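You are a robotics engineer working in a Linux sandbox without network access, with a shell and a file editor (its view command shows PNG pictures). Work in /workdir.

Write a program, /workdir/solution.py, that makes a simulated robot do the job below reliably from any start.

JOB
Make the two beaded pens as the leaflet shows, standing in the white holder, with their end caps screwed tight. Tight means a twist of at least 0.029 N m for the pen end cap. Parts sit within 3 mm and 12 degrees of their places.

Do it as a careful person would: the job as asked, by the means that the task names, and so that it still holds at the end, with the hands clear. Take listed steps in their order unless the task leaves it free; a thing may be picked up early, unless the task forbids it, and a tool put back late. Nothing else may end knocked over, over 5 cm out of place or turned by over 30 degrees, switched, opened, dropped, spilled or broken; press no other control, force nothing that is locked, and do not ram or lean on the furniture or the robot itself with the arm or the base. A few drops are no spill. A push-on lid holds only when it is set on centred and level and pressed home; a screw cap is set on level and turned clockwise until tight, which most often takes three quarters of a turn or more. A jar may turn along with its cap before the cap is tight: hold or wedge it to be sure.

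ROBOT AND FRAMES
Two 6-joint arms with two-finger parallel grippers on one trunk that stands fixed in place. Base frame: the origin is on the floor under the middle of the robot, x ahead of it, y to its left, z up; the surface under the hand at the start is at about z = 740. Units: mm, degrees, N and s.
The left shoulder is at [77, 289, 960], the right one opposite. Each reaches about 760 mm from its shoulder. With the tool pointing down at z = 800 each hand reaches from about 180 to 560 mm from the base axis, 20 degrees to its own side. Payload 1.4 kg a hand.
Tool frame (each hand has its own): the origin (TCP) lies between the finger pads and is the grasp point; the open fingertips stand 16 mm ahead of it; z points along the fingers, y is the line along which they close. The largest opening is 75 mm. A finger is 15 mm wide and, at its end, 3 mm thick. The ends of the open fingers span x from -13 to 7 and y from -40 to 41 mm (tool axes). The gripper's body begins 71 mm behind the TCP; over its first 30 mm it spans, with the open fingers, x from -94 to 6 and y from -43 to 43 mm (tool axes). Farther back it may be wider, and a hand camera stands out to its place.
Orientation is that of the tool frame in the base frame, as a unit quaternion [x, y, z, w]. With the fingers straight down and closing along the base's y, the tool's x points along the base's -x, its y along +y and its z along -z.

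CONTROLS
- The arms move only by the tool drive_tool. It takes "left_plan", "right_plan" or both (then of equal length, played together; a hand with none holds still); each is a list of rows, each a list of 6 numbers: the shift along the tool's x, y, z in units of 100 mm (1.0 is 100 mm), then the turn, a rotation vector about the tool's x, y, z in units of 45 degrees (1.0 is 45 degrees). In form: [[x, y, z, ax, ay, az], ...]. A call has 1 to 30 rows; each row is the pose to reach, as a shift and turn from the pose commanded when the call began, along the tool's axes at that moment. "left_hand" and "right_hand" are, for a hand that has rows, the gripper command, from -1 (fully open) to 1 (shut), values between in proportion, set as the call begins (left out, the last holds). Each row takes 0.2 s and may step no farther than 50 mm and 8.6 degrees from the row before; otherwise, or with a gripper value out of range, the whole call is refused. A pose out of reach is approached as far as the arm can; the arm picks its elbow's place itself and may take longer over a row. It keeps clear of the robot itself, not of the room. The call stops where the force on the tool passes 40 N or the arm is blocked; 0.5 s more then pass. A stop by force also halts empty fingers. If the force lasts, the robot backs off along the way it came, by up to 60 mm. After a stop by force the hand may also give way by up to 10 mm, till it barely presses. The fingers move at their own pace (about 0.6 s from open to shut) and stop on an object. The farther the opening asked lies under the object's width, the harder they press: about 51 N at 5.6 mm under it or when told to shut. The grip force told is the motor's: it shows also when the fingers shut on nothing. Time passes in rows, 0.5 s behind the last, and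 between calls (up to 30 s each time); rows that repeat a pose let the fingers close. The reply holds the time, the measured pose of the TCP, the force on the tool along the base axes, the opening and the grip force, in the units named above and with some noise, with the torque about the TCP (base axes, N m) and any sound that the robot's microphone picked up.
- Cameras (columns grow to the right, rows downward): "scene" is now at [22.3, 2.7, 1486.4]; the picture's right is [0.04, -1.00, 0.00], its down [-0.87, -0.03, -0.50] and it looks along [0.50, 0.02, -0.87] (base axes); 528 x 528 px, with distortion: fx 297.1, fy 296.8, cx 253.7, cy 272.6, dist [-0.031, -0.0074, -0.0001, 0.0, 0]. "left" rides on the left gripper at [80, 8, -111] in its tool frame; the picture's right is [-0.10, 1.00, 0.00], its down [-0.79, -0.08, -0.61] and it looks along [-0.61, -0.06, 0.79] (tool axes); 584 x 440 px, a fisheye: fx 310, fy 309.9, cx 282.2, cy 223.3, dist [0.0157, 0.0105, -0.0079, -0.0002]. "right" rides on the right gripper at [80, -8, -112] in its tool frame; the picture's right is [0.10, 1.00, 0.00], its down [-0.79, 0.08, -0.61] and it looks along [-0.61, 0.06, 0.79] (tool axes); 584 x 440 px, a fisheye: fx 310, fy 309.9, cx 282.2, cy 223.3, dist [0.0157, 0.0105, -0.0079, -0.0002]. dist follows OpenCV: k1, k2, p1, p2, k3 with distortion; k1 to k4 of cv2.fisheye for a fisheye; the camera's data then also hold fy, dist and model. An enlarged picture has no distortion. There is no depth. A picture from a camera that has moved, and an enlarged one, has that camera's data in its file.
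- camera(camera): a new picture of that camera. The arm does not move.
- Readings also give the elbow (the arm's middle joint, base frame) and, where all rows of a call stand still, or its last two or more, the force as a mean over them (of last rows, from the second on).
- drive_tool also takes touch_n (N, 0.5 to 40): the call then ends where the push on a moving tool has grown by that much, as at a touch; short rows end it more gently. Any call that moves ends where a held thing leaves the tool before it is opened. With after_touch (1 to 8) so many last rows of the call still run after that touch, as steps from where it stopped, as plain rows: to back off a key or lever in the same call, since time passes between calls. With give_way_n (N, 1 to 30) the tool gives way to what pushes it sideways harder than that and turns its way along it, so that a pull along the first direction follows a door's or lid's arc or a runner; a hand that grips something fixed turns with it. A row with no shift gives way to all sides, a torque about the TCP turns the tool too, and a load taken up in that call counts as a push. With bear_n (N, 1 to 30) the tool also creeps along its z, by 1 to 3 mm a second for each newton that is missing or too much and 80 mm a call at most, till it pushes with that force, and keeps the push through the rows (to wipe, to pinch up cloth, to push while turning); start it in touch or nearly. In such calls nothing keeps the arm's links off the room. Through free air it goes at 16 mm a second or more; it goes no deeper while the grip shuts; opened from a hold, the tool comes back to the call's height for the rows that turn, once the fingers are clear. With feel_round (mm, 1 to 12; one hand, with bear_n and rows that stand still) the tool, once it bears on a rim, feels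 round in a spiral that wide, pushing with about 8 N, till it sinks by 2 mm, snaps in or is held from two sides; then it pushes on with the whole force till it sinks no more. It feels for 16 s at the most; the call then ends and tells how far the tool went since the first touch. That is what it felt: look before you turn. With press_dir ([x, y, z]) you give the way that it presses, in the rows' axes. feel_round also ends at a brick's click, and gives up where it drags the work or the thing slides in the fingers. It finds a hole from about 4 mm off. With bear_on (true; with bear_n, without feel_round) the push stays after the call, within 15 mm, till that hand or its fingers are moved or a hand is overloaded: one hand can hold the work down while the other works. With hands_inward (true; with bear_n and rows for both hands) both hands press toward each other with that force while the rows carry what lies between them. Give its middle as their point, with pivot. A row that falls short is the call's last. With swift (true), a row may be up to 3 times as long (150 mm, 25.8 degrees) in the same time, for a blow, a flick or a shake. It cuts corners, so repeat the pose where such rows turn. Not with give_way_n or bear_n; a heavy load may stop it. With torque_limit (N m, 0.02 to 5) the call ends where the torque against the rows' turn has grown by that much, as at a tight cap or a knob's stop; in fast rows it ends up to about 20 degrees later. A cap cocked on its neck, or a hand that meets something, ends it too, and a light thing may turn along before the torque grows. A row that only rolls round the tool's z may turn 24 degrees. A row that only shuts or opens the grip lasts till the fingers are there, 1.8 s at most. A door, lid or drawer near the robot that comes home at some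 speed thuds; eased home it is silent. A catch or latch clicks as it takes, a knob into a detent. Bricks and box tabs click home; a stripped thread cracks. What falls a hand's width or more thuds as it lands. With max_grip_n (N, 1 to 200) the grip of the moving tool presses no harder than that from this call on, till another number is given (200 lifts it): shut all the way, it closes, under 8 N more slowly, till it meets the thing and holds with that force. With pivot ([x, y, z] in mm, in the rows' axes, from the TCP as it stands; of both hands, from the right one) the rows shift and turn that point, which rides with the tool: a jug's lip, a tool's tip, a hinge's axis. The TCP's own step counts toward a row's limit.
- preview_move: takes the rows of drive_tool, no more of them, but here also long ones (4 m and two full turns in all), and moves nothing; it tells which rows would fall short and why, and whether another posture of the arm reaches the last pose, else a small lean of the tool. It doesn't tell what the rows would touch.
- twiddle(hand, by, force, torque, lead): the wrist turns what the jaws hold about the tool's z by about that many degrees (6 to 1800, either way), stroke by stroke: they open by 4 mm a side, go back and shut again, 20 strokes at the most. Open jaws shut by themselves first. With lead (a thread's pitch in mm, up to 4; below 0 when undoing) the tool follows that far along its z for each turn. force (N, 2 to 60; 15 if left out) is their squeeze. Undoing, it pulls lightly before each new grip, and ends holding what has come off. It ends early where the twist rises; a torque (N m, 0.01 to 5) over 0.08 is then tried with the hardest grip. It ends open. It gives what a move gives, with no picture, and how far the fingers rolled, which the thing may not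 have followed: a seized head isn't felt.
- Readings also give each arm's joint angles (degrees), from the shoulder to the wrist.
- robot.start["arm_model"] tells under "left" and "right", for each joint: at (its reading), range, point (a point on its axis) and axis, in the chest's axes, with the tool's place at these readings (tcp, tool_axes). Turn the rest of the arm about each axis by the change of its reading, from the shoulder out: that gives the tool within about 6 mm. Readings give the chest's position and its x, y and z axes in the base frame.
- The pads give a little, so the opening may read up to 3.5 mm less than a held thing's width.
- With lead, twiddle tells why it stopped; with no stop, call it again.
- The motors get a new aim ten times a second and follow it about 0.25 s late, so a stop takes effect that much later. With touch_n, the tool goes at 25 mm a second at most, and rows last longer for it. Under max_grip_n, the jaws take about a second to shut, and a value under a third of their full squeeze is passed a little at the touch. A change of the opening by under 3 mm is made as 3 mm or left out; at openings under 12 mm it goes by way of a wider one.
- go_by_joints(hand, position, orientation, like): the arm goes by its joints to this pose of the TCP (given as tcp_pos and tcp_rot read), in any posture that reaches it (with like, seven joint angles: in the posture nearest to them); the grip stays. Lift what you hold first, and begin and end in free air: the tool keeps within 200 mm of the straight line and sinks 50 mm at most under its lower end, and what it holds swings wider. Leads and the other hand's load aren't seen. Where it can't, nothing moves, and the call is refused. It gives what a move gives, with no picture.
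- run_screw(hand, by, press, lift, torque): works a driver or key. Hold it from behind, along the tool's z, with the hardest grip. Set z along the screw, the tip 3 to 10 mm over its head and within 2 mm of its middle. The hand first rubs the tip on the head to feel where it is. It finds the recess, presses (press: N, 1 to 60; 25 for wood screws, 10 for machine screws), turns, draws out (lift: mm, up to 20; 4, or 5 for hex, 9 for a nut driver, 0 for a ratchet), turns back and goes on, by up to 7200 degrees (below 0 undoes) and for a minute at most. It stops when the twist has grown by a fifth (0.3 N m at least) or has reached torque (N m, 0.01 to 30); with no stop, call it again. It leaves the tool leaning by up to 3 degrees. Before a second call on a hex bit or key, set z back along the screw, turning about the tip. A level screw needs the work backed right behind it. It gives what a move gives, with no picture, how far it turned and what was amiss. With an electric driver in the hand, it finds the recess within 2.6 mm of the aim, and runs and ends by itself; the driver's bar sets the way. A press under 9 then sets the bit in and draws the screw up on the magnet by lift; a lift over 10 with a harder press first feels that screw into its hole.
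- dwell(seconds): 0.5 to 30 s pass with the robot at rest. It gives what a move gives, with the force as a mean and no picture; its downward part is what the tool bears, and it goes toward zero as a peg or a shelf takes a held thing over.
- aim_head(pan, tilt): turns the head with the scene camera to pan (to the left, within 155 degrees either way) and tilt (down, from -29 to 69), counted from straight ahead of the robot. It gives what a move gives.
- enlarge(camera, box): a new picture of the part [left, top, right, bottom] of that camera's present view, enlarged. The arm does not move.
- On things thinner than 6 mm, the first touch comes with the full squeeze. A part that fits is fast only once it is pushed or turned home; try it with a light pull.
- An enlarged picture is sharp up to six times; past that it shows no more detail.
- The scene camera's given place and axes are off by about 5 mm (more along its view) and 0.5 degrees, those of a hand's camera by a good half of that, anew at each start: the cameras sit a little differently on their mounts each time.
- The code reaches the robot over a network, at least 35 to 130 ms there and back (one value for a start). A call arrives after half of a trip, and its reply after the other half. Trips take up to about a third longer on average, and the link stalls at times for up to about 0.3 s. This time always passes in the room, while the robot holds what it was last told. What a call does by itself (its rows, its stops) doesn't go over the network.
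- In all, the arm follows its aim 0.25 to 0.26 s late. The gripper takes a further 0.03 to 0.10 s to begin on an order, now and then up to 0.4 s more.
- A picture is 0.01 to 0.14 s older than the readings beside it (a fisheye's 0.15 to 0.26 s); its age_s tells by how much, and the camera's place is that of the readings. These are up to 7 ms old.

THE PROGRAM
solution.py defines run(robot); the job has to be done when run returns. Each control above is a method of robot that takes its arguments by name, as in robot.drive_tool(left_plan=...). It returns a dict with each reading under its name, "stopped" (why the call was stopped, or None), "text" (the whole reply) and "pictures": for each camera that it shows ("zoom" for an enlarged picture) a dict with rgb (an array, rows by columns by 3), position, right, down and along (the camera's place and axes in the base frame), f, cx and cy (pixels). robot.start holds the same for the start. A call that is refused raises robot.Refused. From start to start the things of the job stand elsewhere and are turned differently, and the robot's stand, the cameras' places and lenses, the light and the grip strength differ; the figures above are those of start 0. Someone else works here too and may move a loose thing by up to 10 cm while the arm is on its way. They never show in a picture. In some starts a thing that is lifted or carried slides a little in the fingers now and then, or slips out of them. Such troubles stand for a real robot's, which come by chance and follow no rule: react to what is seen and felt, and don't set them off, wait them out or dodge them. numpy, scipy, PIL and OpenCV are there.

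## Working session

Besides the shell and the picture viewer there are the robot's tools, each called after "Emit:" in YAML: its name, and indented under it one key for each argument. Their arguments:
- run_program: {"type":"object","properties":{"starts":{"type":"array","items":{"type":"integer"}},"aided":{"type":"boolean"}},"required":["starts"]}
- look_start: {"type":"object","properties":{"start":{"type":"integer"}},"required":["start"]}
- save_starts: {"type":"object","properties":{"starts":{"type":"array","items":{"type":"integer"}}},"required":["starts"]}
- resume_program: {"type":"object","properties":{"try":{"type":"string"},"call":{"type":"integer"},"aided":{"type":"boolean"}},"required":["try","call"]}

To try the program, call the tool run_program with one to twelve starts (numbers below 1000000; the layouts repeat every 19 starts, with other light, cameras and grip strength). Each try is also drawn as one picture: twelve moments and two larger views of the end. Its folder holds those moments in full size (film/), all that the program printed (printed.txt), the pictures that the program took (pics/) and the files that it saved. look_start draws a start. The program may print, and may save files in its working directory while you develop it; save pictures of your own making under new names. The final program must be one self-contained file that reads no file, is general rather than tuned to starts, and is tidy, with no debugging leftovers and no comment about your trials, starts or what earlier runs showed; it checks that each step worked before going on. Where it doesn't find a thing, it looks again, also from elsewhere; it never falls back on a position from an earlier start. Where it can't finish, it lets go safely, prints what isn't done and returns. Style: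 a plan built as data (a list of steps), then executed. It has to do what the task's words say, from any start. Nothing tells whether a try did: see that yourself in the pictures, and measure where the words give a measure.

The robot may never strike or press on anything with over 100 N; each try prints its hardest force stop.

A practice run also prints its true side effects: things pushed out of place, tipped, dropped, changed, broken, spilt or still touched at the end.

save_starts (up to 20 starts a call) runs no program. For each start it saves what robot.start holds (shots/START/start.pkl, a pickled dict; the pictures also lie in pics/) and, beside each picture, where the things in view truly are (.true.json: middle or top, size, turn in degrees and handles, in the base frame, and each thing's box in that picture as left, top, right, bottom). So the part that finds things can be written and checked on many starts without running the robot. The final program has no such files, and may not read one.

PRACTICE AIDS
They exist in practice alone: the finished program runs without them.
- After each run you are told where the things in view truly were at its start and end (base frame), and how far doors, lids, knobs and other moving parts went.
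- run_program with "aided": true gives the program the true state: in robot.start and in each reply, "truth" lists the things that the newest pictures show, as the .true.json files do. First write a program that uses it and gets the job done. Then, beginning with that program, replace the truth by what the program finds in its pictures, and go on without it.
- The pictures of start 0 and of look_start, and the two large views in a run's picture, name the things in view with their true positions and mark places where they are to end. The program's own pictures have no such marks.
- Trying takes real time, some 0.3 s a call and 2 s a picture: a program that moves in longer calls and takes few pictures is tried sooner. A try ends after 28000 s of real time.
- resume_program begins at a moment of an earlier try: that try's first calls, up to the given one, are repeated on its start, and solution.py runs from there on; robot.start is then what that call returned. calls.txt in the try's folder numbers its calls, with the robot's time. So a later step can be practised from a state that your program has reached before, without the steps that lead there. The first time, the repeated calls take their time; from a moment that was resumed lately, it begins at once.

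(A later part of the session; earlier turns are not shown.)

```bash
cd /workdir; cat src/p1_geometry.py src/p2_models.py
```

```text
import copy
import functools
import itertools
from dataclasses import dataclass

import cv2
import numpy as np
from scipy.ndimage import gaussian_filter1d
from scipy.spatial import ConvexHull
from scipy.spatial.distance import cdist
from scipy.spatial.transform import Rotation

# ---------------------------------------------------------------- geometry (mm, degrees)

UP = np.array([0.0, 0.0, 1.0])


def turn(x=0.0, y=0.0, z=0.0):
    """The rotation matrix of a rotation vector."""
    return cv2.Rodrigues(np.radians(np.array([x, y, z], float)))[0]


def frame(pos=(0, 0, 0), rot=None):
    pose = np.eye(4)
    pose[:3, 3] = pos
    if rot is not None:
        pose[:3, :3] = rot
    return pose


def inverse(pose):
    return frame(-pose[:3, 3] @ pose[:3, :3], pose[:3, :3].T)


def twist(six):
    """A pose from a shift and a rotation vector."""
    return frame(six[:3], turn(*six[3:]))


def untwist(pose):
    return np.r_[pose[:3, 3], Rotation.from_matrix(pose[:3, :3]).as_rotvec(degrees=True)]


def swivel(point, rotation):
    """The motion that turns by a rotation vector about a point."""
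    rot = turn(*rotation)
    return frame(point - rot @ point, rot)


def carry(pose, points):
    return np.asarray(points, float) @ pose[:3, :3].T + pose[:3, 3]


def unit(v):
    return v / (np.linalg.norm(v, axis=-1, keepdims=True) + 1e-12)


def heading(v):
    return np.degrees(np.arctan2(v[1], v[0]))


def wrap(angle, period=360):
    return (angle + period / 2) % period - period / 2


def aligning(a, b):
    """The smallest rotation that takes direction a to direction b."""
    axis = np.cross(unit(a), unit(b))
    return turn(*unit(axis) * np.degrees(np.arctan2(np.linalg.norm(axis), unit(a) @ unit(b))))


def stance(yaw, tilt):
    """A tool orientation: fingers down, then leaning by tilt toward the heading yaw."""
    return turn(z=yaw) @ turn(y=-tilt) @ np.diag([-1.0, 1.0, -1.0])


class Solid:
    """A convex body, with the paint by which it shows in a picture."""

    def __init__(self, points, paint=None):
        points = np.asarray(points, float)
        hull = ConvexHull(points)
        self.points = points[hull.vertices]
        self.planes = np.unique(hull.equations.round(5), axis=0)
        self.middle = (points.min(0) + points.max(0)) / 2
        self.radius = np.linalg.norm(points - self.middle, axis=1).max()
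        self.paint = paint

    def placed(self, pose):
        """The same body in other axes."""
        other = copy.copy(self)
        other.points, other.middle = carry(pose, self.points), carry(pose, self.middle)
        other.planes = self.planes @ inverse(pose)
        return other

    def distance(self, points):
        """How far the points lie outside it, at least."""
        return (points @ self.planes[:, :3].T + self.planes[:, 3]).max(1)

    def rim(self, eye, step):
        """Points on the outline as seen from the eye, and the outward directions there."""
        ahead = -self.planes[np.argmax(self.planes @ np.r_[eye, 1]), :3]
        side = unit(np.cross(ahead, [0.31, 0.57, 0.76]))
        rays = self.points - eye
        flat = rays @ np.c_[side, np.cross(ahead, side)] / (rays @ ahead)[:, None]
        ring = self.points[cv2.convexHull(np.float32(flat * 1000), returnPoints=False)[:, 0]]
        edges = np.roll(ring, -1, axis=0) - ring
        normals = unit(np.cross(ring - eye, edges))
        normals *= np.sign(((ring - self.points.mean(0)) * normals).sum(1))[:, None]
        ends = np.cumsum(np.linalg.norm(edges, axis=1))
        along = np.arange(step / 2, ends[-1], step)
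        k = np.searchsorted(ends, along)
        return ring[k] + edges[k] - unit(edges[k]) * (ends[k] - along)[:, None], normals[k]

    def covers(self, eye, points, margin=0.0, behind=False):
        """Which points it hides from the eye; with behind, also those in front of it."""
        hit = np.zeros(len(points), bool)
        rays = points - eye
        near = np.linalg.norm(np.cross(unit(rays), self.middle - eye), axis=1) < self.radius + margin
        gap = self.planes @ np.r_[eye, 1] - margin
        rate = rays[near] @ self.planes[:, :3].T
        cut = -gap / np.where(rate == 0, 1e-12, rate)
        enter = np.where(rate < 0, cut, 0).max(1)
        leave = np.where(rate >= 0, cut, 9.0 if behind else 1.0).min(1)
        hit[near] = enter < np.minimum(leave, 9.0 if behind else 1.0)
        return hit


def block(xs, ys, zs, paint=None):
    return Solid(list(itertools.product(xs, ys, zs)), paint)


def lathe(profile, paint=None, sides=24, spin=0.0, at=(0, 0)):
    """A body of revolution about z from (radius, height) pairs."""
    angles = np.radians(spin + np.arange(sides) * 360 / sides)
    return Solid([(at[0] + r * np.cos(a), at[1] + r * np.sin(a), z)
                  for r, z in profile for a in angles], paint)


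# ---------------------------------------------------------------- what the things look like

TABLE = 740.0
PINS = [(x, y) for y in (-30, 30) for x in (-55, 0, 55)]
SEAT = 22.0         # a part's foot over the table, on its pin
HOLDER_TOP = 40.0
HOLES = (40.0, -40.0)
HOLE_FLOOR = 6.0
BARREL_TOP = 80.0   # along a pen, from its tip
ROD_TOP = 152.0
CAP_SEAT = 147.0    # a cap's foot when it rests on the thread


def slab(x, y, height, paint):
    """A block of which only the top face is looked for."""
    return [block((-x, x), (-y, y), (height - 0.05, height), paint), block((-x, x), (-y, y), (0, height - 0.1))]


def round_bead(paint):
    return [lathe([(np.sqrt(7.5 ** 2 - z * z), 7 + z) for z in 7 * np.sin(np.linspace(-1.4, 1.4, 13))], paint)]


def faceted_bead(paint, sides):
    return [lathe([(4.5, 0), (8.2, 4.1), (8.2, 9.9), (4.5, 14)], paint, sides, spin=90 + 180 / sides)]


def five_armed_bead(paint, arm, spin, height):
    """A flat, bevelled bead on a tube; arm holds the corners of one arm, pointing up from the middle."""
    corners = np.array([(x * k, y, z * k) for x, z in arm for y, k in ((-4, 0.8), (-1.4, 1), (1.4, 1), (4, 0.8))])
    arms = [Solid(corners @ turn(y=spin + 72 * k).T + [0, 0, height], paint) for k in range(5)]
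    return arms + [lathe([(3.45, 0), (3.45, 24)], "metal")]


STAR_ARM = [(0, -1), (3.6, 4.95), (0, 12.2), (-3.6, 4.95)]
PETAL = [(4.85 * np.cos(a), 7.15 + 4.85 * np.sin(a)) for a in np.arange(12) * np.pi / 6] + [(0, -1)]
CAP = [lathe([(5.6, 0), (6, 0.5), (6, 8), (5.2, 10.8), (3.2, 12.8), (0.5, 13.5)], "metal")]


@dataclass
class Part:
    solids: list
    height: float
    width: float        # between the pads
    hold: float         # the height at which it is held
    faces: int = 0      # flat faces round it, which the pads have to meet; one of them looks along its y
    spin: float = 0.0   # its turn on the board


PARTS = {
    "white round": Part(round_bead("metal"), 14, 15, 7),
    "pink round": Part(round_bead("pink"), 14, 15, 7),
    "purple round": Part(round_bead("purple"), 14, 15, 7),
    "green round": Part(round_bead("green"), 14, 15, 7),
    "beige faceted": Part(faceted_bead("metal", 6), 14, 14.2, 7, 6),
    "orange faceted": Part(faceted_bead("orange", 8), 14, 15.1, 7, 8, 22.5),
    "blue star": Part(five_armed_bead("blue", STAR_ARM, 0, 11.3), 24, 8, 11, 2),
    "yellow flower": Part(five_armed_bead("yellow", PETAL, -90, 12), 24, 8, 11, 2),
    "left cap": Part(CAP, 13.5, 12, 6.5),
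    "right cap": Part(CAP, 13.5, 12, 6.5),
    "spare heart": Part([block((-11, 11), (-4, 4), (0, 24))], 24, 8, 12),
    "spare cube": Part([block((-6, 6), (-6, 6), (0, 12))], 12, 12, 6),
}
BOARDS = {  # what stands on each pin
    "left board": ["green round", "left cap", "yellow flower", "spare cube", "white round", "orange faceted"],
    "right board": ["blue star", "spare heart", "beige faceted", "pink round", "right cap", "purple round"],
}
BOARD = slab(80, 55, 15, "wood") + [lathe([(4, 15), (4, SEAT)], at=pin, sides=8) for pin in PINS]
REST = slab(75, 40, 6, "wood") + [block((x - 3, x + 3), (-36, 36), (6, 18)) for x in (-55, 0)]
PENS_AT_REST = {name: frame((-73, y, 24), turn(y=90)) for name, y in (("pink pen", -22), ("teal pen", 22))}
HOLDER = slab(75, 35, HOLDER_TOP, "white") + [lathe([(9, HOLDER_TOP + 0.1), (9, HOLDER_TOP + 0.15)], "dark",
                                                    at=(x, 0)) for x in HOLES]


def pen(paint):
    return [lathe([(0.9, 0), (3.3, 4), (5.9, 12)], "metal"), lathe([(6, 12), (6, 76)], paint),
            lathe([(6, 76), (6, 79.4), (5.4, BARREL_TOP)], "metal"),
            lathe([(1.05, BARREL_TOP), (1.05, ROD_TOP - 7)], "metal", sides=12),
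            lathe([(1.05, ROD_TOP - 7.5), (1.05, ROD_TOP - 1.1), (0.3, ROD_TOP)], "metal", sides=12)]


FINGER = [(16, -4.8, 5.8, 1.9), (15, -5.6, 6.6, 2.3), (4, -16.2, 7.2, 3.8), (-12.3, -26, 8, 5.9),
          (-40, -54, 8, 17.3), (-57, -92, 8, 25), (-71, -94, 8, 30)]  # z, x from, x to, thickness


@functools.lru_cache(maxsize=64)
def fingers(opening, paint=None):
    """Both fingers and the gripper's body, in the tool's axes."""
    solids = [block((-94, 8), (-43, 43), (-101, -71))]
    for side in (-1, 1):
        rings = np.array([[(x, side * (opening / 2 + y), z) for x in (x0, x1) for y in (0, thick)]
                          for z, x0, x1, thick in FINGER])
        solids += [Solid(np.vstack(rings[:4]), paint), Solid(np.vstack([rings[3] + 0.5 * UP, rings[4]]), paint),
                   Solid(np.vstack([rings[4] + 0.5 * UP, *rings[5:]]))]
    return solids
```

```bash
cd /workdir; cat src/p3_vision.py src/p4_belief.py
```

```text
# ---------------------------------------------------------------- pictures

HUES = {  # paint: hue, its spread, least saturation
    "wood": (37, 16, 0.12), "pink": (333, 22, 0.18), "teal": (175, 17, 0.35),
    "purple": (277, 24, 0.3), "blue": (216, 18, 0.33), "green": (135, 28, 0.3),
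    "yellow": (46, 16, 0.62), "orange": (14, 12, 0.55), "red": (0, 13, 0.55),
}


def sample(image, px):
    """The image's values at pixel places of shape (rows, columns, 2)."""
    return cv2.remap(image, np.float32(px), None, cv2.INTER_LINEAR, borderMode=cv2.BORDER_REPLICATE)


class View:
    """A picture with its lens. Points are given in the camera's axes."""

    def __init__(self, camera, picture):
        self.camera = camera
        self.rgb = np.float32(picture["rgb"]) / 255
        self.size = np.array(self.rgb.shape[1::-1])
        axes = np.c_[picture["right"], picture["down"], picture["along"]]
        self.read_pose = frame(picture["position"], Rotation.from_matrix(axes).as_matrix())
        self.focal = np.array([picture["f"], picture.get("fy", picture["f"])])
        self.centre = np.array([picture["cx"], picture["cy"]])
        self.lens, self.dist = picture.get("model"), picture.get("dist")
        self.hsv = cv2.cvtColor(cv2.GaussianBlur(self.rgb, (0, 0), 0.7), cv2.COLOR_RGB2HSV)
        self.maps = {}

    def pixels(self, points):
        r = np.hypot(points[..., 0], points[..., 1]) + 1e-9
        angle, k = np.arctan2(r, points[..., 2]), self.dist
        if self.lens == "fisheye":
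            q = np.minimum(angle, 1.3) ** 2
            bent = angle * (1 + q * (k[0] + q * (k[1] + q * (k[2] + q * k[3]))))
        else:
            bent = np.tan(np.minimum(angle, 1.5))
            if self.lens:
                q = np.minimum(bent, 1.6) ** 2
                bent = bent * (1 + q * (k[0] + q * k[1]))
        return self.centre + self.focal * points[..., :2] * (bent / r)[..., None]

    def shows(self, px, border=4):
        return ((px > border) & (px < self.size - 1 - border)).all(-1)

    def likeness(self, paint):
        """How much each pixel looks like the paint, 0 to 1; all colours for a plain outline."""
        if paint not in self.maps:
            hue, sat, val = np.moveaxis(self.hsv, 2, 0)
            if paint in HUES:
                middle, spread, least = HUES[paint]
                like = (np.clip(2 - 1.5 * np.abs(wrap(hue - middle)) / spread, 0, 1)
                        * np.clip((sat - least) / 0.14 + 0.3, 0, 1) * np.clip(val / 0.08 - 0.7, 0, 1))
                if paint == "wood":
                    like = like * np.clip(1.6 * val - 0.2, 0, 2)
            elif paint == "white":
                like = np.clip(2.2 * self.rgb.min(2) - 0.4, 0, 2)
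            elif paint == "dark":
                like = np.clip(1.3 - 2.6 * self.rgb.min(2), -1, 2)
            elif paint == "black":
                like = np.clip(1.5 - 4 * val, 0, 1)
            else:
                like = self.rgb
            self.maps[paint] = np.float32(like)
        return self.maps[paint]

    def contrast(self, paint, px, normals, width):
        """How much outlines at these places look like the paint's edge, up to 1."""
        key = (paint, width)
        if key not in self.maps:
            self.maps[key] = cv2.GaussianBlur(self.likeness(paint), (0, 0), width * 0.6)
        step = sample(self.maps[key], px - width * normals) - sample(self.maps[key], px + width * normals)
        if step.ndim == 3:
            return 0.7 * np.tanh(np.abs(step).sum(2) / 0.35) * self.shows(px, 0)
        return np.tanh(1.5 * step) * self.shows(px, 0)

    def edges(self, paint, px, normals, reach):
        """For each outline point, how far out the picture's edge lies, and how clear it is."""
        offsets = np.arange(-reach - 2, reach + 2.1, 0.5)
        across = px[:, None] + offsets[None, :, None] * normals[:, None]
        sideways = (normals[:, ::-1] * [1, -1])[:, None]

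        def slope(image):
            strip = np.mean([sample(image, across + s * sideways) for s in (-1.5, 0, 1.5)], axis=0)
            return 2 * gaussian_filter1d(strip, 1.8, axis=1, order=1, mode="nearest")

        steep = np.linalg.norm(slope(self.rgb), axis=2)
        merit = np.sqrt(steep)
        if self.likeness(paint).ndim == 2:
            merit = merit * (0.3 + np.clip(-8 * slope(self.likeness(paint)), -0.25, 0.7))
        peak = (steep >= np.roll(steep, 1, 1)) & (steep >= np.roll(steep, -1, 1)) & (np.abs(offsets) <= reach)
        merit = merit * peak * np.exp(-0.5 * (offsets / reach) ** 2)
        row, k = np.arange(len(px)), np.clip(merit.argmax(1), 1, len(offsets) - 2)
        before, top, after = steep[row, k - 1], steep[row, k], steep[row, k + 1]
        shift = np.clip(0.5 * (before - after) / np.minimum(before - 2 * top + after, -1e-9), -1, 1)
        return offsets[k] + 0.5 * shift, np.clip((merit[row, k] - 0.04) / 0.1, 0, 1)


class Outline:
    """The part of a model's outline that a view should show."""

    def __init__(self, view, pose, solids, screens):
        """pose: the model in the camera's axes; screens: what may hide it, in the camera's axes."""
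        self.view = view
        eye = inverse(pose)[:3, 3]
        points, outward, paints = [np.zeros((0, 3))], [np.zeros((0, 3))], []
        for solid in (s for s in solids if s.paint):
            mm_per_px = np.linalg.norm(solid.middle - eye) / view.focal[0]
            rim, out = solid.rim(eye, max(2 * mm_per_px, solid.radius ** 0.7 / 5))
            keep = view.shows(view.pixels(carry(pose, rim)))
            for other in solids:
                if other is not solid:
                    keep &= ~other.covers(eye, rim, -0.1, behind=other.paint == solid.paint)
            points.append(rim[keep])
            outward.append(out[keep])
            paints += [solid.paint] * keep.sum()
        points, outward = np.vstack(points), np.vstack(outward)
        keep = np.ones(len(points), bool)
        for solid in screens:
            keep &= ~solid.covers(np.zeros(3), carry(pose, points), 0.6)
        self.points, self.outward = points[keep], outward[keep]
        paints = np.array(paints)[keep]
        self.groups = [(paint, paints == paint) for paint in np.unique(paints)]

    def trace(self, pose):
        """Its pixels, their outward normals and how they move with the model's pose."""
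        def pixels(points):
            return self.view.pixels(carry(pose, points))

        px = pixels(self.points)
        along = np.cross(self.outward, self.points - inverse(pose)[:3, 3])
        normals = unit(pixels(self.points + 0.05 * unit(along)) - px)[:, ::-1] * [1, -1]
        normals *= np.sign(((pixels(self.points + 0.05 * self.outward) - px) * normals).sum(1))[:, None]
        moves = [(pixels(carry(twist(0.02 * e), self.points)) - px) / 0.02 for e in np.eye(6)]
        return px, normals, np.stack(moves, axis=2)


def search(outline, pose, root, rng):
    """The deviation from the expected pose, within root's spread, that suits the picture best."""
    view, best, spread = outline.view, np.zeros((1, 6)), 1.4
    for count in (2400, 1200, 900, 600, 600, 600, 600):
        px, normals, moves = outline.trace(pose @ twist(root @ best[0]))
        moves = moves @ root
        scatter = spread * np.sqrt((np.einsum("nij,ni->nj", moves, normals) ** 2).sum(1).mean())
        width = next((w for w in (12, 8, 5, 3, 2) if w < scatter / 3.5), 1.4)
        guesses = best[rng.integers(len(best), size=count)] + spread * rng.standard_normal((count, 6))
        guesses[:len(best)] = best
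        score = np.zeros(count)
        for paint, members in outline.groups:
            every = np.flatnonzero(members)[::1 + len(px) // 110]
            places = px[every] + ((guesses - best[0]) @ moves[every].reshape(-1, 6).T).reshape(count, -1, 2)
            score += view.contrast(paint, places, normals[every], width).mean(1) * members.mean()
        best = guesses[np.argsort(0.004 * (guesses ** 2).sum(1) - score)[:24]]
        if scatter < 1.5:
            break
        spread *= 0.45
    return root @ best[0]


def register(view, pose, cov, solids, screens, rng):
    """Fit a model to a view, from an expected pose in the camera's axes and its covariance.

    Returns the deviation, the information that the view adds, and the share of the outline found.
    """
    delta = np.zeros(6)
    for reach in (None, 4.0, 2.5, 2.0):
        outline = Outline(view, pose @ twist(delta), solids, screens)
        if len(outline.points) < 10:
            return delta, np.zeros((6, 6)), 0.0
        if reach is None:
            delta = search(outline, pose, np.linalg.cholesky(cov), rng)
            continue
        px, normals, moves = outline.trace(pose @ twist(delta))
        moves = np.einsum("nij,ni->nj", moves, normals)
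        gaps, clear = np.zeros(len(px)), np.zeros(len(px))
        px_per_mm = view.focal[0] / np.linalg.norm(carry(pose, outline.points), axis=1).mean()
        slack = 0.5 + 0.1 * px_per_mm
        for paint, members in outline.groups:
            gaps[members], clear[members] = view.edges(paint, px[members], normals[members], reach * max(1, slack))
        swell = np.array([members * (0.25 + 0.07 * px_per_mm) for _, members in outline.groups]).T
        step, misfit = np.zeros(6), gaps / slack
        for _ in range(6):
            weight = np.diag(clear / (1 + misfit ** 2) / slack ** 2 * 2 / np.sqrt(len(px)))
            bias = np.linalg.solve(np.eye(swell.shape[1]) + swell.T @ weight @ swell, swell.T @ weight)
            weight = weight - weight @ swell @ bias  # each paint's outline may be a little too wide or narrow
            info = moves.T @ weight @ moves
            step = np.linalg.solve(np.eye(6) + cov @ info, cov @ (moves.T @ weight @ gaps) - delta)
            misfit = gaps - moves @ step
            misfit = (misfit - swell @ bias @ misfit) / slack
        delta = untwist(twist(delta) @ twist(step))
    return delta, info, np.mean((np.abs(misfit) < 1.5) * np.minimum(1, 2 * clear))


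# ---------------------------------------------------------------- where everything is

SHOULDERS = {"left": np.array([60.0, 300.0]), "right": np.array([60.0, -300.0])}
OTHER = {"left": "right", "right": "left"}
JOINTS = [0, 1, 3, 4, 5, 6]  # the entries of the joint readings that belong to real joints
PLAY = np.array([1.2, 1.2, 1.2, 0.6, 0.6, 0.6])  # of a tool's pose, beyond its joints' zero errors
ON_TABLE = (6, 6, 0.02, 0.02, 0.02, 2)
ON_PIN = (0.25, 0.25, 0.1, 0.5, 0.5, 2)
NUDGE = (0.9, 0.9, 0.9, 0.3, 0.3, 0.3)


def joint_angles(hand, pose):
    """The six joint angles for a tool pose, or None where it is out of reach."""
    side = 1 if hand == "left" else -1
    wrist = carry(pose, (-44, 0, -166.3))
    reach = wrist[:2] - SHOULDERS[hand]
    m = turn(z=-heading(reach)) @ pose[:3, :3] @ stance(0, 0).T
    pitch, lean, roll = np.arctan2(m[0, 2], m[2, 2]), np.arcsin(-m[1, 2]), np.arctan2(m[1, 0], m[1, 1])
    out, up = np.hypot(*reach) + 74 * np.sin(pitch) - 20, wrist[2] + 74 * np.cos(pitch) - 960
    upper, fore = 264.0, np.hypot(245, 60)
    cosine = (out ** 2 + up ** 2 - upper ** 2 - fore ** 2) / (2 * upper * fore)
    if abs(cosine) > 1:
        return None
    bend = np.arccos(cosine)
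    shoulder = np.arctan2(out, up) - np.arctan2(fore * np.sin(bend), upper + fore * cosine)
    elbow = bend + np.arctan2(60, 245)
    angles = np.degrees([shoulder, elbow, np.pi + pitch - shoulder - elbow, np.pi / 2 + side * lean, side * roll])
    return np.r_[-side * heading(reach), angles]


def bent(pose, axes, changes):
    """A tool pose after the joints with these axes have turned a little."""
    for (point, axis), change in list(zip(axes, changes))[::-1]:
        pose = swivel(point, axis * change) @ pose
    return pose


@dataclass
class Thing:
    parent: str | None
    seat: np.ndarray  # its pose in its parent's axes, before correction
    solids: list


class World:
    """A Kalman filter over the poses of things and cameras and over the arms' errors."""

    def __init__(self, start):
        self.state, self.cov, self.slots = np.zeros(0), np.zeros((0, 0)), {}
        self.things, self.read_pose, self.angles, self.axes, self.opening = {}, {}, {}, {}, {}
        self.arm_model = start["arm_model"]
        self.chest = np.array(start["chest position"])
        self.rng = np.random.default_rng(0)
        for hand in SHOULDERS:
            self.reset(hand + " joints", (1.2, 1.0, 1.0, 2.0, 2.2, 5.0), (0, -0.8, 1.0, 0, 0, 0))
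            self.reset(hand, PLAY)
        self.take_readings(start)
        for camera in ("scene", "left", "right"):
            pose = View(camera, start["pictures"][camera]).read_pose
            if camera == "scene":
                self.put("scene camera", None, pose, (4, 4, 7, 0.45, 0.45, 0.45), [])
            else:
                mount = inverse(self.read_pose[camera]) @ pose
                self.put(camera + " camera", camera, mount, (2.5, 2.5, 4, 0.3, 0.3, 0.3), [])

    def reset(self, key, sigma, mean=0.0):
        if key not in self.slots:
            self.slots[key] = len(self.state) + np.arange(6)
            self.state, self.cov = np.r_[self.state, np.zeros(6)], np.pad(self.cov, (0, 6))
        self.loosen(key, sigma, keep=0)
        self.state[self.slots[key]] = mean

    def loosen(self, key, sigma, keep=1.0):
        """Admit that this pose may have changed by about sigma."""
        slot = self.slots[key]
        self.state[slot] *= keep
        self.cov[slot] *= keep
        self.cov[:, slot] *= keep
        self.cov[slot, slot] += np.square(sigma)

    def put(self, name, parent, seat, sigma, solids=None):
        self.things[name] = Thing(parent, seat, self.things[name].solids if solids is None else solids)
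        self.reset(name, sigma)

    def pinch(self, name, hand, height, faces=0):
        """The fingers have shut on a thing at this height, which centres it and sets it square to the pads."""
        held = inverse(self.pose(hand)) @ self.pose(name)
        middle, axis = carry(held, height * UP) * [1, 0, 1], unit(held[:3, 2] * [1, 0, 1])
        across = np.array([0, -1 if faces == 2 and held[1, 1] < 0 else 1, 0])
        rot = np.c_[np.cross(across, axis), across, axis]
        self.put(name, hand, frame(middle - height * axis, rot), np.zeros(6))
        self.shake(name, height, 0.7, 2)
        self.loosen(name, (0, 0.35, 0, 0.7, 0, 0.7))

    def shake(self, name, height, shift, angle):
        """Admit that a thing held at this height may have slid and turned between the pads."""
        slot, pivoting = self.slots[name], np.array([-height * np.pi / 180, 0, 0, 0, 1, 0]) * angle
        self.cov[np.ix_(slot, slot)] += np.outer(pivoting, pivoting)
        self.loosen(name, (shift, 0, shift, 0, 0, 0))

    def take_readings(self, reply):
        for hand in SHOULDERS:
            rot = Rotation.from_quat(reply[hand + "_tcp_rot"]).as_matrix()
            self.take_pose(hand, frame(reply[hand + "_tcp_pos"], rot))
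            self.opening[hand] = reply[hand + "_gripper_width"]
            self.angles[hand] = np.take(reply[hand + "_joint angles"], JOINTS)
            self.axes[hand] = self.joint_axes(hand, self.angles[hand])

    def take_pose(self, hand, pose):
        if hand in self.read_pose:
            step = untwist(inverse(self.read_pose[hand]) @ pose)
            keep = np.exp(-np.linalg.norm(step[:3]) / 80 - np.linalg.norm(step[3:]) / 30)
            self.loosen(hand, PLAY * np.sqrt(1 - keep ** 2), keep)
        self.read_pose[hand] = pose

    def joint_axes(self, hand, angles):
        """A point and the direction of each joint's axis at these readings."""
        model, link, axes = self.arm_model[hand], np.eye(4), []
        for k, angle in zip(JOINTS, angles):
            point, axis = self.chest + model["point"][k], unit(np.array(model["axis"][k]))
            axes.append((carry(link, point), link[:3, :3] @ axis))
            link = link @ swivel(point, axis * (angle - model["at"][k]))
        return axes

    def actual(self, hand, read_pose, axes, state):
        return bent(read_pose, axes, state[self.slots[hand + " joints"]]) @ twist(state[self.slots[hand]])

    def reading_for(self, hand, target):
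        """What the arm will read when its tool is truly at the target."""
        pose = target @ inverse(self.pose(hand)) @ self.read_pose[hand]
        for _ in range(3):
            angles = joint_angles(hand, pose)
            if angles is not None:
                pose = target @ inverse(self.actual(hand, pose, self.joint_axes(hand, angles), self.state)) @ pose
        return pose

    def pose(self, name, state=None):
        state = self.state if state is None else state
        if name in SHOULDERS:
            return self.actual(name, self.read_pose[name], self.axes[name], state)
        thing = self.things[name]
        pose = self.pose(thing.parent, state) @ thing.seat if thing.parent else thing.seat
        return pose @ twist(state[self.slots[name]])

    def point(self, name, local=(0, 0, 0)):
        return carry(self.pose(name), local)

    def lineage(self, name):
        if name in SHOULDERS:
            return [name, name + " joints"]
        return [name] + self.lineage(self.things[name].parent) if name else []

    def relation(self, camera, name, state):
        """A thing's pose in a camera's axes, and how that changes with the state."""
        def relative(values):
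            return inverse(self.pose(camera, values)) @ self.pose(name, values)

        pose, gain = relative(state), np.zeros((6, len(state)))
        back = inverse(pose)
        for key in set(self.lineage(camera)) ^ set(self.lineage(name)):
            for k in self.slots[key]:
                nudged = state.copy()
                nudged[k] += 0.01
                change = back @ relative(nudged)
                gain[:, k] = np.r_[change[:3, 3], np.degrees([change[2, 1], change[0, 2], change[1, 0]])] / 0.01
        return pose, gain

    def solids(self, name):
        return fingers(self.opening[name], "black") if name in SHOULDERS else self.things[name].solids

    def bodies(self, names, base):
        """The solids of these things, in the axes of another."""
        back = inverse(self.pose(base))
        return [solid.placed(place) for name in names for place in [back @ self.pose(name)]
                for solid in self.solids(name)]

    def fit(self, view, name, least=0.45, whole=False):
        """Find a thing in a view near where it is expected, and learn from it. Tells if it is there.

        With whole, all that it bears is fitted with it as one piece.
        """
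        camera, everything = view.camera + " camera", [*self.things, *SHOULDERS]
        names = [other for other in everything if other == name or whole and name in self.lineage(other)]
        pose, gain = self.relation(camera, name, self.state)
        wide = 1.5 * gain @ self.cov @ gain.T + np.diag(np.square(NUDGE))
        delta, info, found = register(view, pose, wide, self.bodies(names, name),
                                      self.bodies([n for n in everything if n not in names], camera), self.rng)
        if found < least:
            return False
        evidence = (pose @ twist(delta), info, np.linalg.solve(wide, delta))
        state, cov, surprise = self.weigh(camera, name, *evidence)
        if surprise > 25:
            for key in set(self.lineage(camera)) ^ set(self.lineage(name)):
                if key in SHOULDERS or key == name:
                    self.loosen(key, NUDGE)
            state, cov, _ = self.weigh(camera, name, *evidence)
        self.state, self.cov = state, cov
        return True

    def weigh(self, camera, name, seen, info, pull):
        """The state and covariance after seeing a thing at a pose, and how unlikely that was."""
        state = self.state
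        for _ in range(3):
            pose, gain = self.relation(camera, name, state)
            spread = self.cov @ gain.T
            cov = gain @ spread
            miss = untwist(inverse(seen) @ pose) + gain @ (self.state - state)
            step = np.linalg.solve(np.eye(6) + info @ cov, pull - info @ miss)
            state = self.state + spread @ step
        miss = miss + cov @ step
        left = self.cov - spread @ np.linalg.solve(np.eye(6) + info @ cov, info) @ spread.T
        return state, (left + left.T) / 2, step @ cov @ step + miss @ info @ miss

    def furnish(self, name, pose):
        """Enter a board, the rest or the holder at a pose, with all that it bears at the start."""
        solids = BOARD if name in BOARDS else REST if name == "rest" else HOLDER
        self.put(name, None, pose, ON_TABLE, solids)
        for part, pin in zip(BOARDS.get(name, []), PINS):
            self.put(part, name, frame((*pin, SEAT), turn(z=PARTS[part].spin)), ON_PIN, PARTS[part].solids)
        if name == "rest":
            for part, seat in PENS_AT_REST.items():
                self.put(part, name, seat, (0.2, 0.5, 1.5, 0.4, 0.2, 0.01), pen(part.split()[0]))
```

```bash
cd /workdir; cat src/p5_motion.py src/p6_postures.py
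```

```text
# ---------------------------------------------------------------- moving the arms

JOINT_RANGE = np.array([(-148, 173), (-88, 118), (30, 175), (-88, 88), (2, 178), (-118, 118)])
BACKLASH = np.array([0.14, 0.38, 0.24, 0.2, 0.16, 0.14])  # how far a joint's command runs ahead before it follows
TRUNK = block((-200, 170), (-420, 420), (600, 885))
HAND_BALLS = np.array(  # x, y, z, radius in the tool's axes: body, motor, wrist, camera and strut
    [(x, y, -86, 17) for x in (-79, -55, -31, -7) for y in (-30, 0, 30)]
    + [(-44, 0, -122, 36), (-44, 0, -166, 44), (87, 0, -120, 15), (64, 0, -122, 9), (42, 0, -124, 9),
       (18, 0, -126, 9)] + [(x, y, -71, 0) for x in (-94, 8) for y in range(-43, 44, 17)])
FINGER_POINTS = np.array([(x, y, z) for z in np.r_[16:-15:-5, -22:-72:-7]
                          for x0, x1, thick in [[np.interp(-z, -np.array(FINGER)[:, 0], np.array(FINGER)[:, k])
                                                 for k in (1, 2, 3)]]
                          for x in np.linspace(x0, x1, 4) for y in (0, thick)])


class Trouble(Exception):
    """A step did not work out."""


def joint_margin(hand, pose):
    angles = joint_angles(hand, pose)
    return -90 if angles is None else min((angles - JOINT_RANGE[:, 0]).min(), (JOINT_RANGE[:, 1] - angles).min())


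def parked(hand):
    yaw = 8 if hand == "left" else -8
    return frame((*SHOULDERS[hand] + turn(z=yaw)[:2, 0] * 300, 1070), stance(yaw, 40))


def shifted(pose, by):
    return frame(pose[:3, 3] + by, pose[:3, :3])


def through(stops, step, turn_step, eased=False):
    """Poses on the straight ways from stop to stop; eased ways start and end slowly."""
    poses = []
    for start, end in zip(stops, stops[1:]):
        rotation, way = untwist(inverse(start) @ end)[3:], end[:3, 3] - start[:3, 3]
        count = int(max(np.linalg.norm(way) / step, np.linalg.norm(rotation) / turn_step) * (1 + 0.6 * eased)) + 1
        shares = np.arange(1, count + 1) / count
        poses += [frame(start[:3, 3] + way * k, start[:3, :3] @ turn(*rotation * k))
                  for k in (np.sin(shares * np.pi / 2) ** 2 if eased else shares)]
    return poses


def arm_balls(world, hand, pose, opening):
    """Balls (x, y, z, radius) that stand for the hand, the wrist and the forearm."""
    pad = FINGER_POINTS + [0, opening / 2, 0]
    balls = np.r_[HAND_BALLS, np.pad(np.r_[pad, pad * [1, -1, 1]], ((0, 0), (0, 1)))]
    balls[:, :3] = carry(pose, balls[:, :3])
    angles = joint_angles(hand, pose)
    if angles is None:
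        return balls
    axes = world.joint_axes(hand, angles)
    return np.r_[balls, np.c_[np.linspace(axes[2][0], axes[3][0], 6), np.full(6, 46)]]


class Room:
    """What one arm has to keep clear of, as things stand now."""

    def __init__(self, world, hand, ignore=(), other=None):
        """other: the other hand's pose and opening, if they are to be different; if ignored, it is parked."""
        self.world, self.hand, mate = world, hand, OTHER[hand]
        pose, opening = other or ((parked(mate), 75) if mate in ignore else (world.pose(mate), world.opening[mate]))
        self.other = arm_balls(world, mate, pose, opening)
        self.other = self.other[self.other[:, 3] > 0]
        self.mate = [solid.placed(pose) for solid in fingers(round(opening))]
        self.load, self.bodies = np.zeros((0, 3)), [TRUNK]
        for name, thing in world.things.items():
            if name in ignore or not thing.solids:
                continue
            if hand in world.lineage(name):
                place = inverse(world.pose(hand)) @ world.pose(name)
                self.load = np.vstack([self.load] + [carry(place, s.points[::1 + len(s.points) // 12])
                                                     for s in thing.solids])
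            else:
                self.bodies += [solid.placed(place) for place in [world.pose(name)] for solid in thing.solids]

    def clearance(self, poses, opening, enough=30.0):
        """The least gap at these tool poses. Bulky parts count as nearer than they are."""
        balls = np.vstack([np.r_[arm_balls(self.world, self.hand, pose, opening),
                                 np.pad(carry(pose, self.load), ((0, 0), (0, 1)))] for pose in poses])
        centres, radii = balls[:, :3], balls[:, 3] + 5 * (balls[:, 3] > 0)
        gap = min(enough, (centres[:, 2] - radii).min() - TABLE,
                  (cdist(centres, self.other[:, :3]) - radii[:, None] - 1.2 * self.other[:, 3]).min())
        for solid in self.bodies + self.mate:
            near = np.linalg.norm(centres - solid.middle, axis=1) - radii < solid.radius + gap
            if near.any():
                gap = min(gap, (solid.distance(centres[near]) - radii[near]).min())
        return gap


class Rig:
    """The robot's controls, in terms of true poses."""

    def __init__(self, robot):
        self.robot, self.world, self.reply = robot, World(robot.start), robot.start
        self.lenses = {camera: View(camera, picture) for camera, picture in robot.start["pictures"].items()}
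        self.aim = dict(self.world.read_pose)  # the poses last commanded, as the arms would read them
        self.slack = {hand: np.zeros(6) for hand in SHOULDERS}  # how far each joint's command is ahead

    def play(self, hand, poses, **options):
        """Drive through poses, given as the arm reads them. Tells if it got through without a stop."""
        world = self.world
        for first in range(0, len(poses), 22):
            back, batch, before = inverse(self.aim[hand]), poses[first:first + 22], world.angles[hand]
            rows = [untwist(back @ pose) / np.repeat([100, 45], 3) for pose in batch]
            self.reply = self.robot.drive_tool(**{hand + "_plan": np.array(rows).tolist()}, **options)
            world.take_readings(self.reply)
            moved = world.angles[hand] - before
            self.slack[hand] = np.where(np.abs(moved) > 0.15, np.sign(moved) * BACKLASH, self.slack[hand])
            lag = np.linalg.norm(batch[-1][:3, 3] - world.read_pose[hand][:3, 3])
            if self.reply["stopped"] or "out of reach" in self.reply["text"] and lag > 10:
                self.aim[hand] = world.read_pose[hand]
                return False
            self.aim[hand] = batch[-1]
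        return True

    def drive(self, hand, poses):
        """Play poses that have to be reached."""
        if not self.play(hand, poses):
            raise Trouble("the %s arm was stopped" % hand)
        if np.linalg.norm(self.aim[hand][:3, 3] - self.world.read_pose[hand][:3, 3]) > 16:
            self.play(hand, through([self.aim[hand], self.world.read_pose[hand]], 10, 4))
            raise Trouble("the %s arm is held up" % hand)

    def move(self, hand, *targets, step=45, turn_step=7):
        """Go straight from target to target and come to rest."""
        stops = [self.aim[hand]] + [self.world.reading_for(hand, target) for target in targets]
        self.drive(hand, through(stops, step, turn_step, eased=True) + stops[-1:] * 2)

    def creep(self, hand, point, goal, axes, within, step=3.0, tries=12):
        """Bring a point that rides with the hand to the goal, within bounds along the axes. Tells if it got there.

        The last axis is that of the approach, along which a step is at most so long. The joints stick,
        the big ones most, so near the goal only the wrist steers and only one big joint advances.
        """
        world, local = self.world, carry(inverse(self.world.pose(hand)), point)
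        for count in range(tries + 1):
            point = world.point(hand, local)
            miss = (goal - point) @ axes
            if count == tries or (np.abs(miss) < within).all():
                return count < tries
            stride = np.r_[miss[:2], np.clip(miss[2], -step, step)]
            if (np.abs(miss) > (5, 5, 10)).any():
                self.drive(hand, [shifted(self.aim[hand], axes @ stride)] * 3)
                continue
            rates = np.radians([np.cross(axis, point - origin) for origin, axis in world.axes[hand]]) @ axes
            joints = [3, 4]
            if abs(miss[2]) > 0.8 * within[2]:
                joints.append(max((1, 2), key=lambda k: abs(np.linalg.det(unit(rates[[3, 4, k]]))) + 0.25 * (k == 1)))
            change = np.zeros(6)
            change[joints] = np.linalg.solve(rates[joints, :len(joints)].T, stride[:len(joints)])
            change *= np.abs(change) * np.linalg.norm(rates, axis=1) > 0.25
            change += 0.7 * (np.sign(change) * BACKLASH - self.slack[hand]) * (change != 0)
            self.slack[hand] = np.clip(self.slack[hand] + change, -BACKLASH, BACKLASH)
            turned = bent(world.read_pose[hand], world.axes[hand], np.clip(change, -2.5, 2.5))
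            self.drive(hand, [self.aim[hand] @ inverse(world.read_pose[hand]) @ turned] * 3)

    def grip(self, hand, opening, force=200):
        """Set the fingers; tells the opening at which they came to rest."""
        self.play(hand, [self.aim[hand]] * (7 if opening == 0 else 2), max_grip_n=force,
                  **{hand + "_hand": 1 - 2 * opening / 75})
        return self.world.opening[hand]

    def travel(self, hand, target, ignore=()):
        """Go to the target by the shortest of some ways that keeps clear of everything."""
        start, room, opening = self.world.pose(hand), Room(self.world, hand, ignore), self.world.opening[hand]
        wanted = min(20, 0.8 * room.clearance([start, target], opening))

        def aloft(pose, height, back):
            inward = unit(np.r_[SHOULDERS[hand] - pose[:2, 3], 0])
            return shifted(pose, max(0, height - pose[2, 3]) * UP + back * inward)

        def length(stops):
            return sum(np.linalg.norm(b[:3, 3] - a[:3, 3]) + 10 for a, b in zip(stops, stops[1:]))

        ways = [[start, target]] + [[start, aloft(start, height, leave), aloft(target, height, come), target]
                                    for height in (810, 850, 890, 930, 970, 1020)
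                                    for leave in (0, 60, 130) for come in (0, 60, 130)]
        best = (-np.inf, None)
        for stops in sorted(ways, key=length):
            poses = through(stops, 14, 5)
            if min(joint_margin(hand, pose) for pose in poses) > -3:
                gap = room.clearance(poses, opening)
                near_ends = [pose for pose in poses if min(np.linalg.norm(pose[:3, 3] - end[:3, 3])
                                                           for end in (start, target)) > 50]
                gap = min(gap - wanted, room.clearance(near_ends, opening) - 18 if near_ends else 0)
                best = max(best, (gap, stops), key=lambda way: way[0])
                if gap >= 0:
                    break
        if best[0] < -max(wanted, 8):
            raise Trouble("no free way for the %s arm" % hand)
        self.move(hand, *best[1][1:])
        lag = untwist(inverse(self.aim[hand]) @ self.world.read_pose[hand])
        self.aim[hand] = self.aim[hand] @ twist(lag * (0.3 if np.linalg.norm(lag) < 8 else 1))  # allow for sag

    def picture(self, camera, points=None, margin=10.0):
        """A new picture; with points, one enlarged to show them with a margin in mm."""
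        world = self.world
        if points is None:
            view = View(camera, self.robot.camera(camera=camera)["pictures"][camera])
        else:
            whole = self.lenses[camera]
            local = carry(inverse(world.pose(camera + " camera")), points)
            px = whole.pixels(local)
            half = np.ptp(px, axis=0).max() / 2 + margin * whole.focal[0] / np.linalg.norm(local, axis=1).min()
            half = np.clip(half, 45, 200)
            middle = np.clip((px.min(0) + px.max(0)) / 2, half, whole.size - half)
            box = [int(edge) for edge in np.r_[middle - half, middle + half]]
            view = View(camera, self.robot.enlarge(camera=camera, box=box)["pictures"]["zoom"])
        if camera in SHOULDERS:
            world.take_pose(camera, view.read_pose @ inverse(world.things[camera + " camera"].seat))
        else:
            world.things["scene camera"].seat = view.read_pose
        return view


# ---------------------------------------------------------------- choosing postures

GRASP = np.array([1.5, 0.0, 11.0])  # where a thing sits between the pads, in the tool's axes
BARREL_HOLD = 56.0                  # where the barrel is held against turning, from the pen's tip
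CAP_HOLD = 154.5                    # where the cap is taken on its thread
STROKE_OPENING = 24.0


def tool_at(point, rot):
    return frame(point - rot @ GRASP, rot)


def backed(pose, by):
    """The tool pose drawn back along its fingers."""
    return pose @ frame((0, 0, -by))


def bearing(hand, point):
    return heading(point[:2] - SHOULDERS[hand])


def strain(hand, *poses):
    """A cost for coming near the joints' limits."""
    margin = min(joint_margin(hand, pose) for pose in poses)
    return np.inf if margin < 0 else max(0, 18 - margin) ** 2 / 8


def crowding(gap, wanted):
    """A cost for coming nearer to something than wanted."""
    return 100 * max(0, 1 - gap / wanted) ** 2 + 1000 * (gap < 0)


def cheapest(options, further_cost, what=None):
    """From (cost, option) pairs, the one that costs least with its further cost; what, if named, must be had."""
    best = (900, None)
    for cost, option in sorted(options, key=lambda pair: pair[0]):
        if cost >= best[0]:
            break
        best = min(best, (cost + further_cost(option), option), key=lambda pair: pair[0])
    if what and best[1] is None:
        raise Trouble("no posture for " + what)
    return best


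def vantage(world, hand, points, distance, slope, way=None, worker=None, subject=()):
    """A tool pose from which the hand's camera sees the points well.

    It looks down by about slope; way holds the headings it should rather look along; worker is the
    other hand's pose and opening at that time; subject names things that don't count as in the way.
    """
    middle, room = np.mean(points, axis=0), Room(world, hand, other=worker)
    mount = world.things[hand + " camera"].seat[:3, 3]
    screens = Room(world, hand, ignore=[n for n in world.things if n in subject or OTHER[hand] in world.lineage(n)])
    options = []
    for aside, tilt, scale, above in itertools.product(range(-90, 91, 10), range(0, 81, 10), (1, 1.2, 1.5, 1.9),
                                                       (17, 27)):
        yaw = bearing(hand, middle) + aside
        rot = stance(yaw, tilt)
        eye = middle - distance * scale * rot @ turn(y=-above) @ UP
        pose = frame(eye - rot @ mount, rot)
        off = np.abs(wrap(yaw - np.array(way))).min() if way else aside / 3
        cost = (off / 9) ** 2 + ((90 - tilt - above - slope) / 9) ** 2 + 25 * (scale - 1) + (above > 20)
        if cost < 80:
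            options.append((cost + strain(hand, pose), pose))

    def further_cost(pose):
        eye = carry(pose, mount)
        hidden = np.any([solid.covers(eye, np.array(points), 6) for solid in screens.bodies], axis=0).mean()
        sight = np.linspace(eye, middle, 20)
        return (crowding(room.clearance([pose], 75), 25) + 150 * hidden
                + crowding((cdist(sight, room.other[:, :3]) - room.other[:, 3]).min(), 20))

    return cheapest(options, further_cost, "a look")[1]


def pen_grasp(world, name, hole):
    """How to take a lying pen by its rod: the hand, the place, the tool's orientation, and that over the hole."""
    pose, options = world.pose(name), []
    rooms = {hand: Room(world, hand, ignore=[name, OTHER[hand]]) for hand in SHOULDERS}
    for hand, hold, back in itertools.product(SHOULDERS, (120, 102), (0, 10, 20, 30)):
        def fitness(tools):
            cost = strain(hand, *tools)
            return cost if cost > 60 else cost + crowding(rooms[hand].clearance(tools, 22) + 2, 10)

        def taking(rot):
            tool = tool_at(carry(pose, hold * UP), rot)
            return fitness([tool, backed(tool, 40)])

        def putting(rot):
            return fitness([tool_at(hole + (hold + height) * UP, rot) for height in (20, -25)])

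        cost, take = cheapest([((lean / 12) ** 2, turn(*pose[:3, 2] * lean) @ stance(heading(pose[:3, 2]), -back))
                               for lean in range(-42, 43, 7)], taking)
        more, put = cheapest([((aside / 12) ** 2, stance(bearing(hand, hole) + aside, 90 - back))
                              for aside in range(-30, 31, 10)], putting)
        options.append((cost + more + ((back - 20) / 5) ** 2 + 3 * (hold < 120), (hand, hold, take, put)))
    return cheapest(options, lambda option: 0, "the " + name)[1]


def part_grasp(world, hand, name, top):
    """How to take an upright part: the tool's orientation there, and that over the rod's top."""
    part, pose, room = PARTS[name], world.pose(name), Room(world, hand, ignore=[name, OTHER[hand]])
    point, opening = carry(pose, part.hold * UP), part.width + 12
    yaws = np.arange(0, 360, 360 / (part.faces or 36)) + heading(pose[:2, 0])
    mount = world.things[hand + " camera"].seat[:3, 3]
    screens = Room(world, hand, ignore=[name] + [n for n in world.things if world.point(n)[2] > point[2] + 10])

    def blind(tool, bodies, points):
        return np.any([solid.covers(carry(tool, mount), points, 3) for solid in bodies], axis=0).mean()

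    def taking(tilt):
        def further_cost(tool):
            return (crowding(room.clearance([tool, backed(tool, 30)], opening), 4)
                    + 20 * blind(tool, screens.bodies, point + np.outer((-5, 5), UP)))

        tools = [tool_at(point, stance(yaw, tilt)) for yaw in yaws]
        return cheapest([((wrap(yaw - bearing(hand, point)) / 30) ** 2 + strain(hand, tool, shifted(tool, 25 * UP)), tool)
                         for yaw, tool in zip(yaws, tools)], further_cost)

    def putting(tilt):
        def further_cost(tool):
            return (crowding(room.clearance([shifted(tool, 10 * UP), backed(tool, 50)], opening), 9)
                    + 30 * blind(tool, [s for s in room.bodies if np.linalg.norm((s.middle - top)[:2]) > 20],
                                 top + np.outer((-30, -15, 0, 15), UP)))

        tools = {aside: tool_at(top + part.hold * UP, stance(bearing(hand, top) + aside, tilt))
                 for aside in range(-40, 41, 10)}
        return cheapest([((aside / 20) ** 2 + strain(hand, shifted(tool, 20 * UP), shifted(tool, -20 * UP)), tool)
                         for aside, tool in tools.items()], further_cost)

    tilt = cheapest([(((tilt - 33) / 7) ** 2, tilt) for tilt in range(24, 58, 3)],
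                    lambda tilt: taking(tilt)[0] + putting(tilt)[0], "the " + name)[1]
    return taking(tilt)[1][:3, :3], putting(tilt)[1][:3, :3]


def screwing_postures(world, name, cap_name):
    """Which hand holds the pen's barrel and how; the other's tilt, and its first and last heading in a stroke."""
    barrel, cap = world.point(name, BARREL_HOLD * UP), world.point(name, CAP_HOLD * UP)
    stack = [other for other in world.things if name in world.lineage(other)]
    asides, options = np.arange(-80, 81, 10), []
    for holder in SHOULDERS:
        room = Room(world, holder, ignore={OTHER[holder], *stack} - {cap_name})
        for aside, tilt in itertools.product(asides, (66, 68, 70, 72)):
            tool = tool_at(barrel, stance(bearing(holder, barrel) + aside, tilt))
            cost = (aside / 40) ** 2 + strain(holder, tool)
            if cost < 60:
                options.append((cost + crowding(room.clearance([tool, backed(tool, 40)], 26), 7), (holder, tool)))

    def strokes(option):
        turner = OTHER[option[0]]
        room = Room(world, turner, ignore=stack, other=(option[1], 12))
        yaws, choices = bearing(turner, cap) + asides, []
        for tilt in range(26, 67, 8):
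            tools = [tool_at(cap, stance(yaw, tilt)) for yaw in yaws]
            costs = [strain(turner, tool) for tool in tools]
            costs = [cost if cost > 60 else cost + 2 * crowding(room.clearance([tool], STROKE_OPENING), 14)
                     for cost, tool in zip(costs, tools)]
            choices += [(max(costs[k:k + n + 1]) + (8 - n) ** 2 + ((tilt - 34) / 10) ** 2
                         + (asides[k] + 5 * n) ** 2 / 900, (tilt, yaws[k + n], yaws[k]))
                        for n in range(3, 9) for k in range(len(yaws) - n)]
        return min(choices)

    holder, tool = cheapest(options, lambda option: strokes(option)[0], "screwing the cap of the " + name)[1]
    return holder, tool[:3, :3], *strokes((holder, tool))[1]
```

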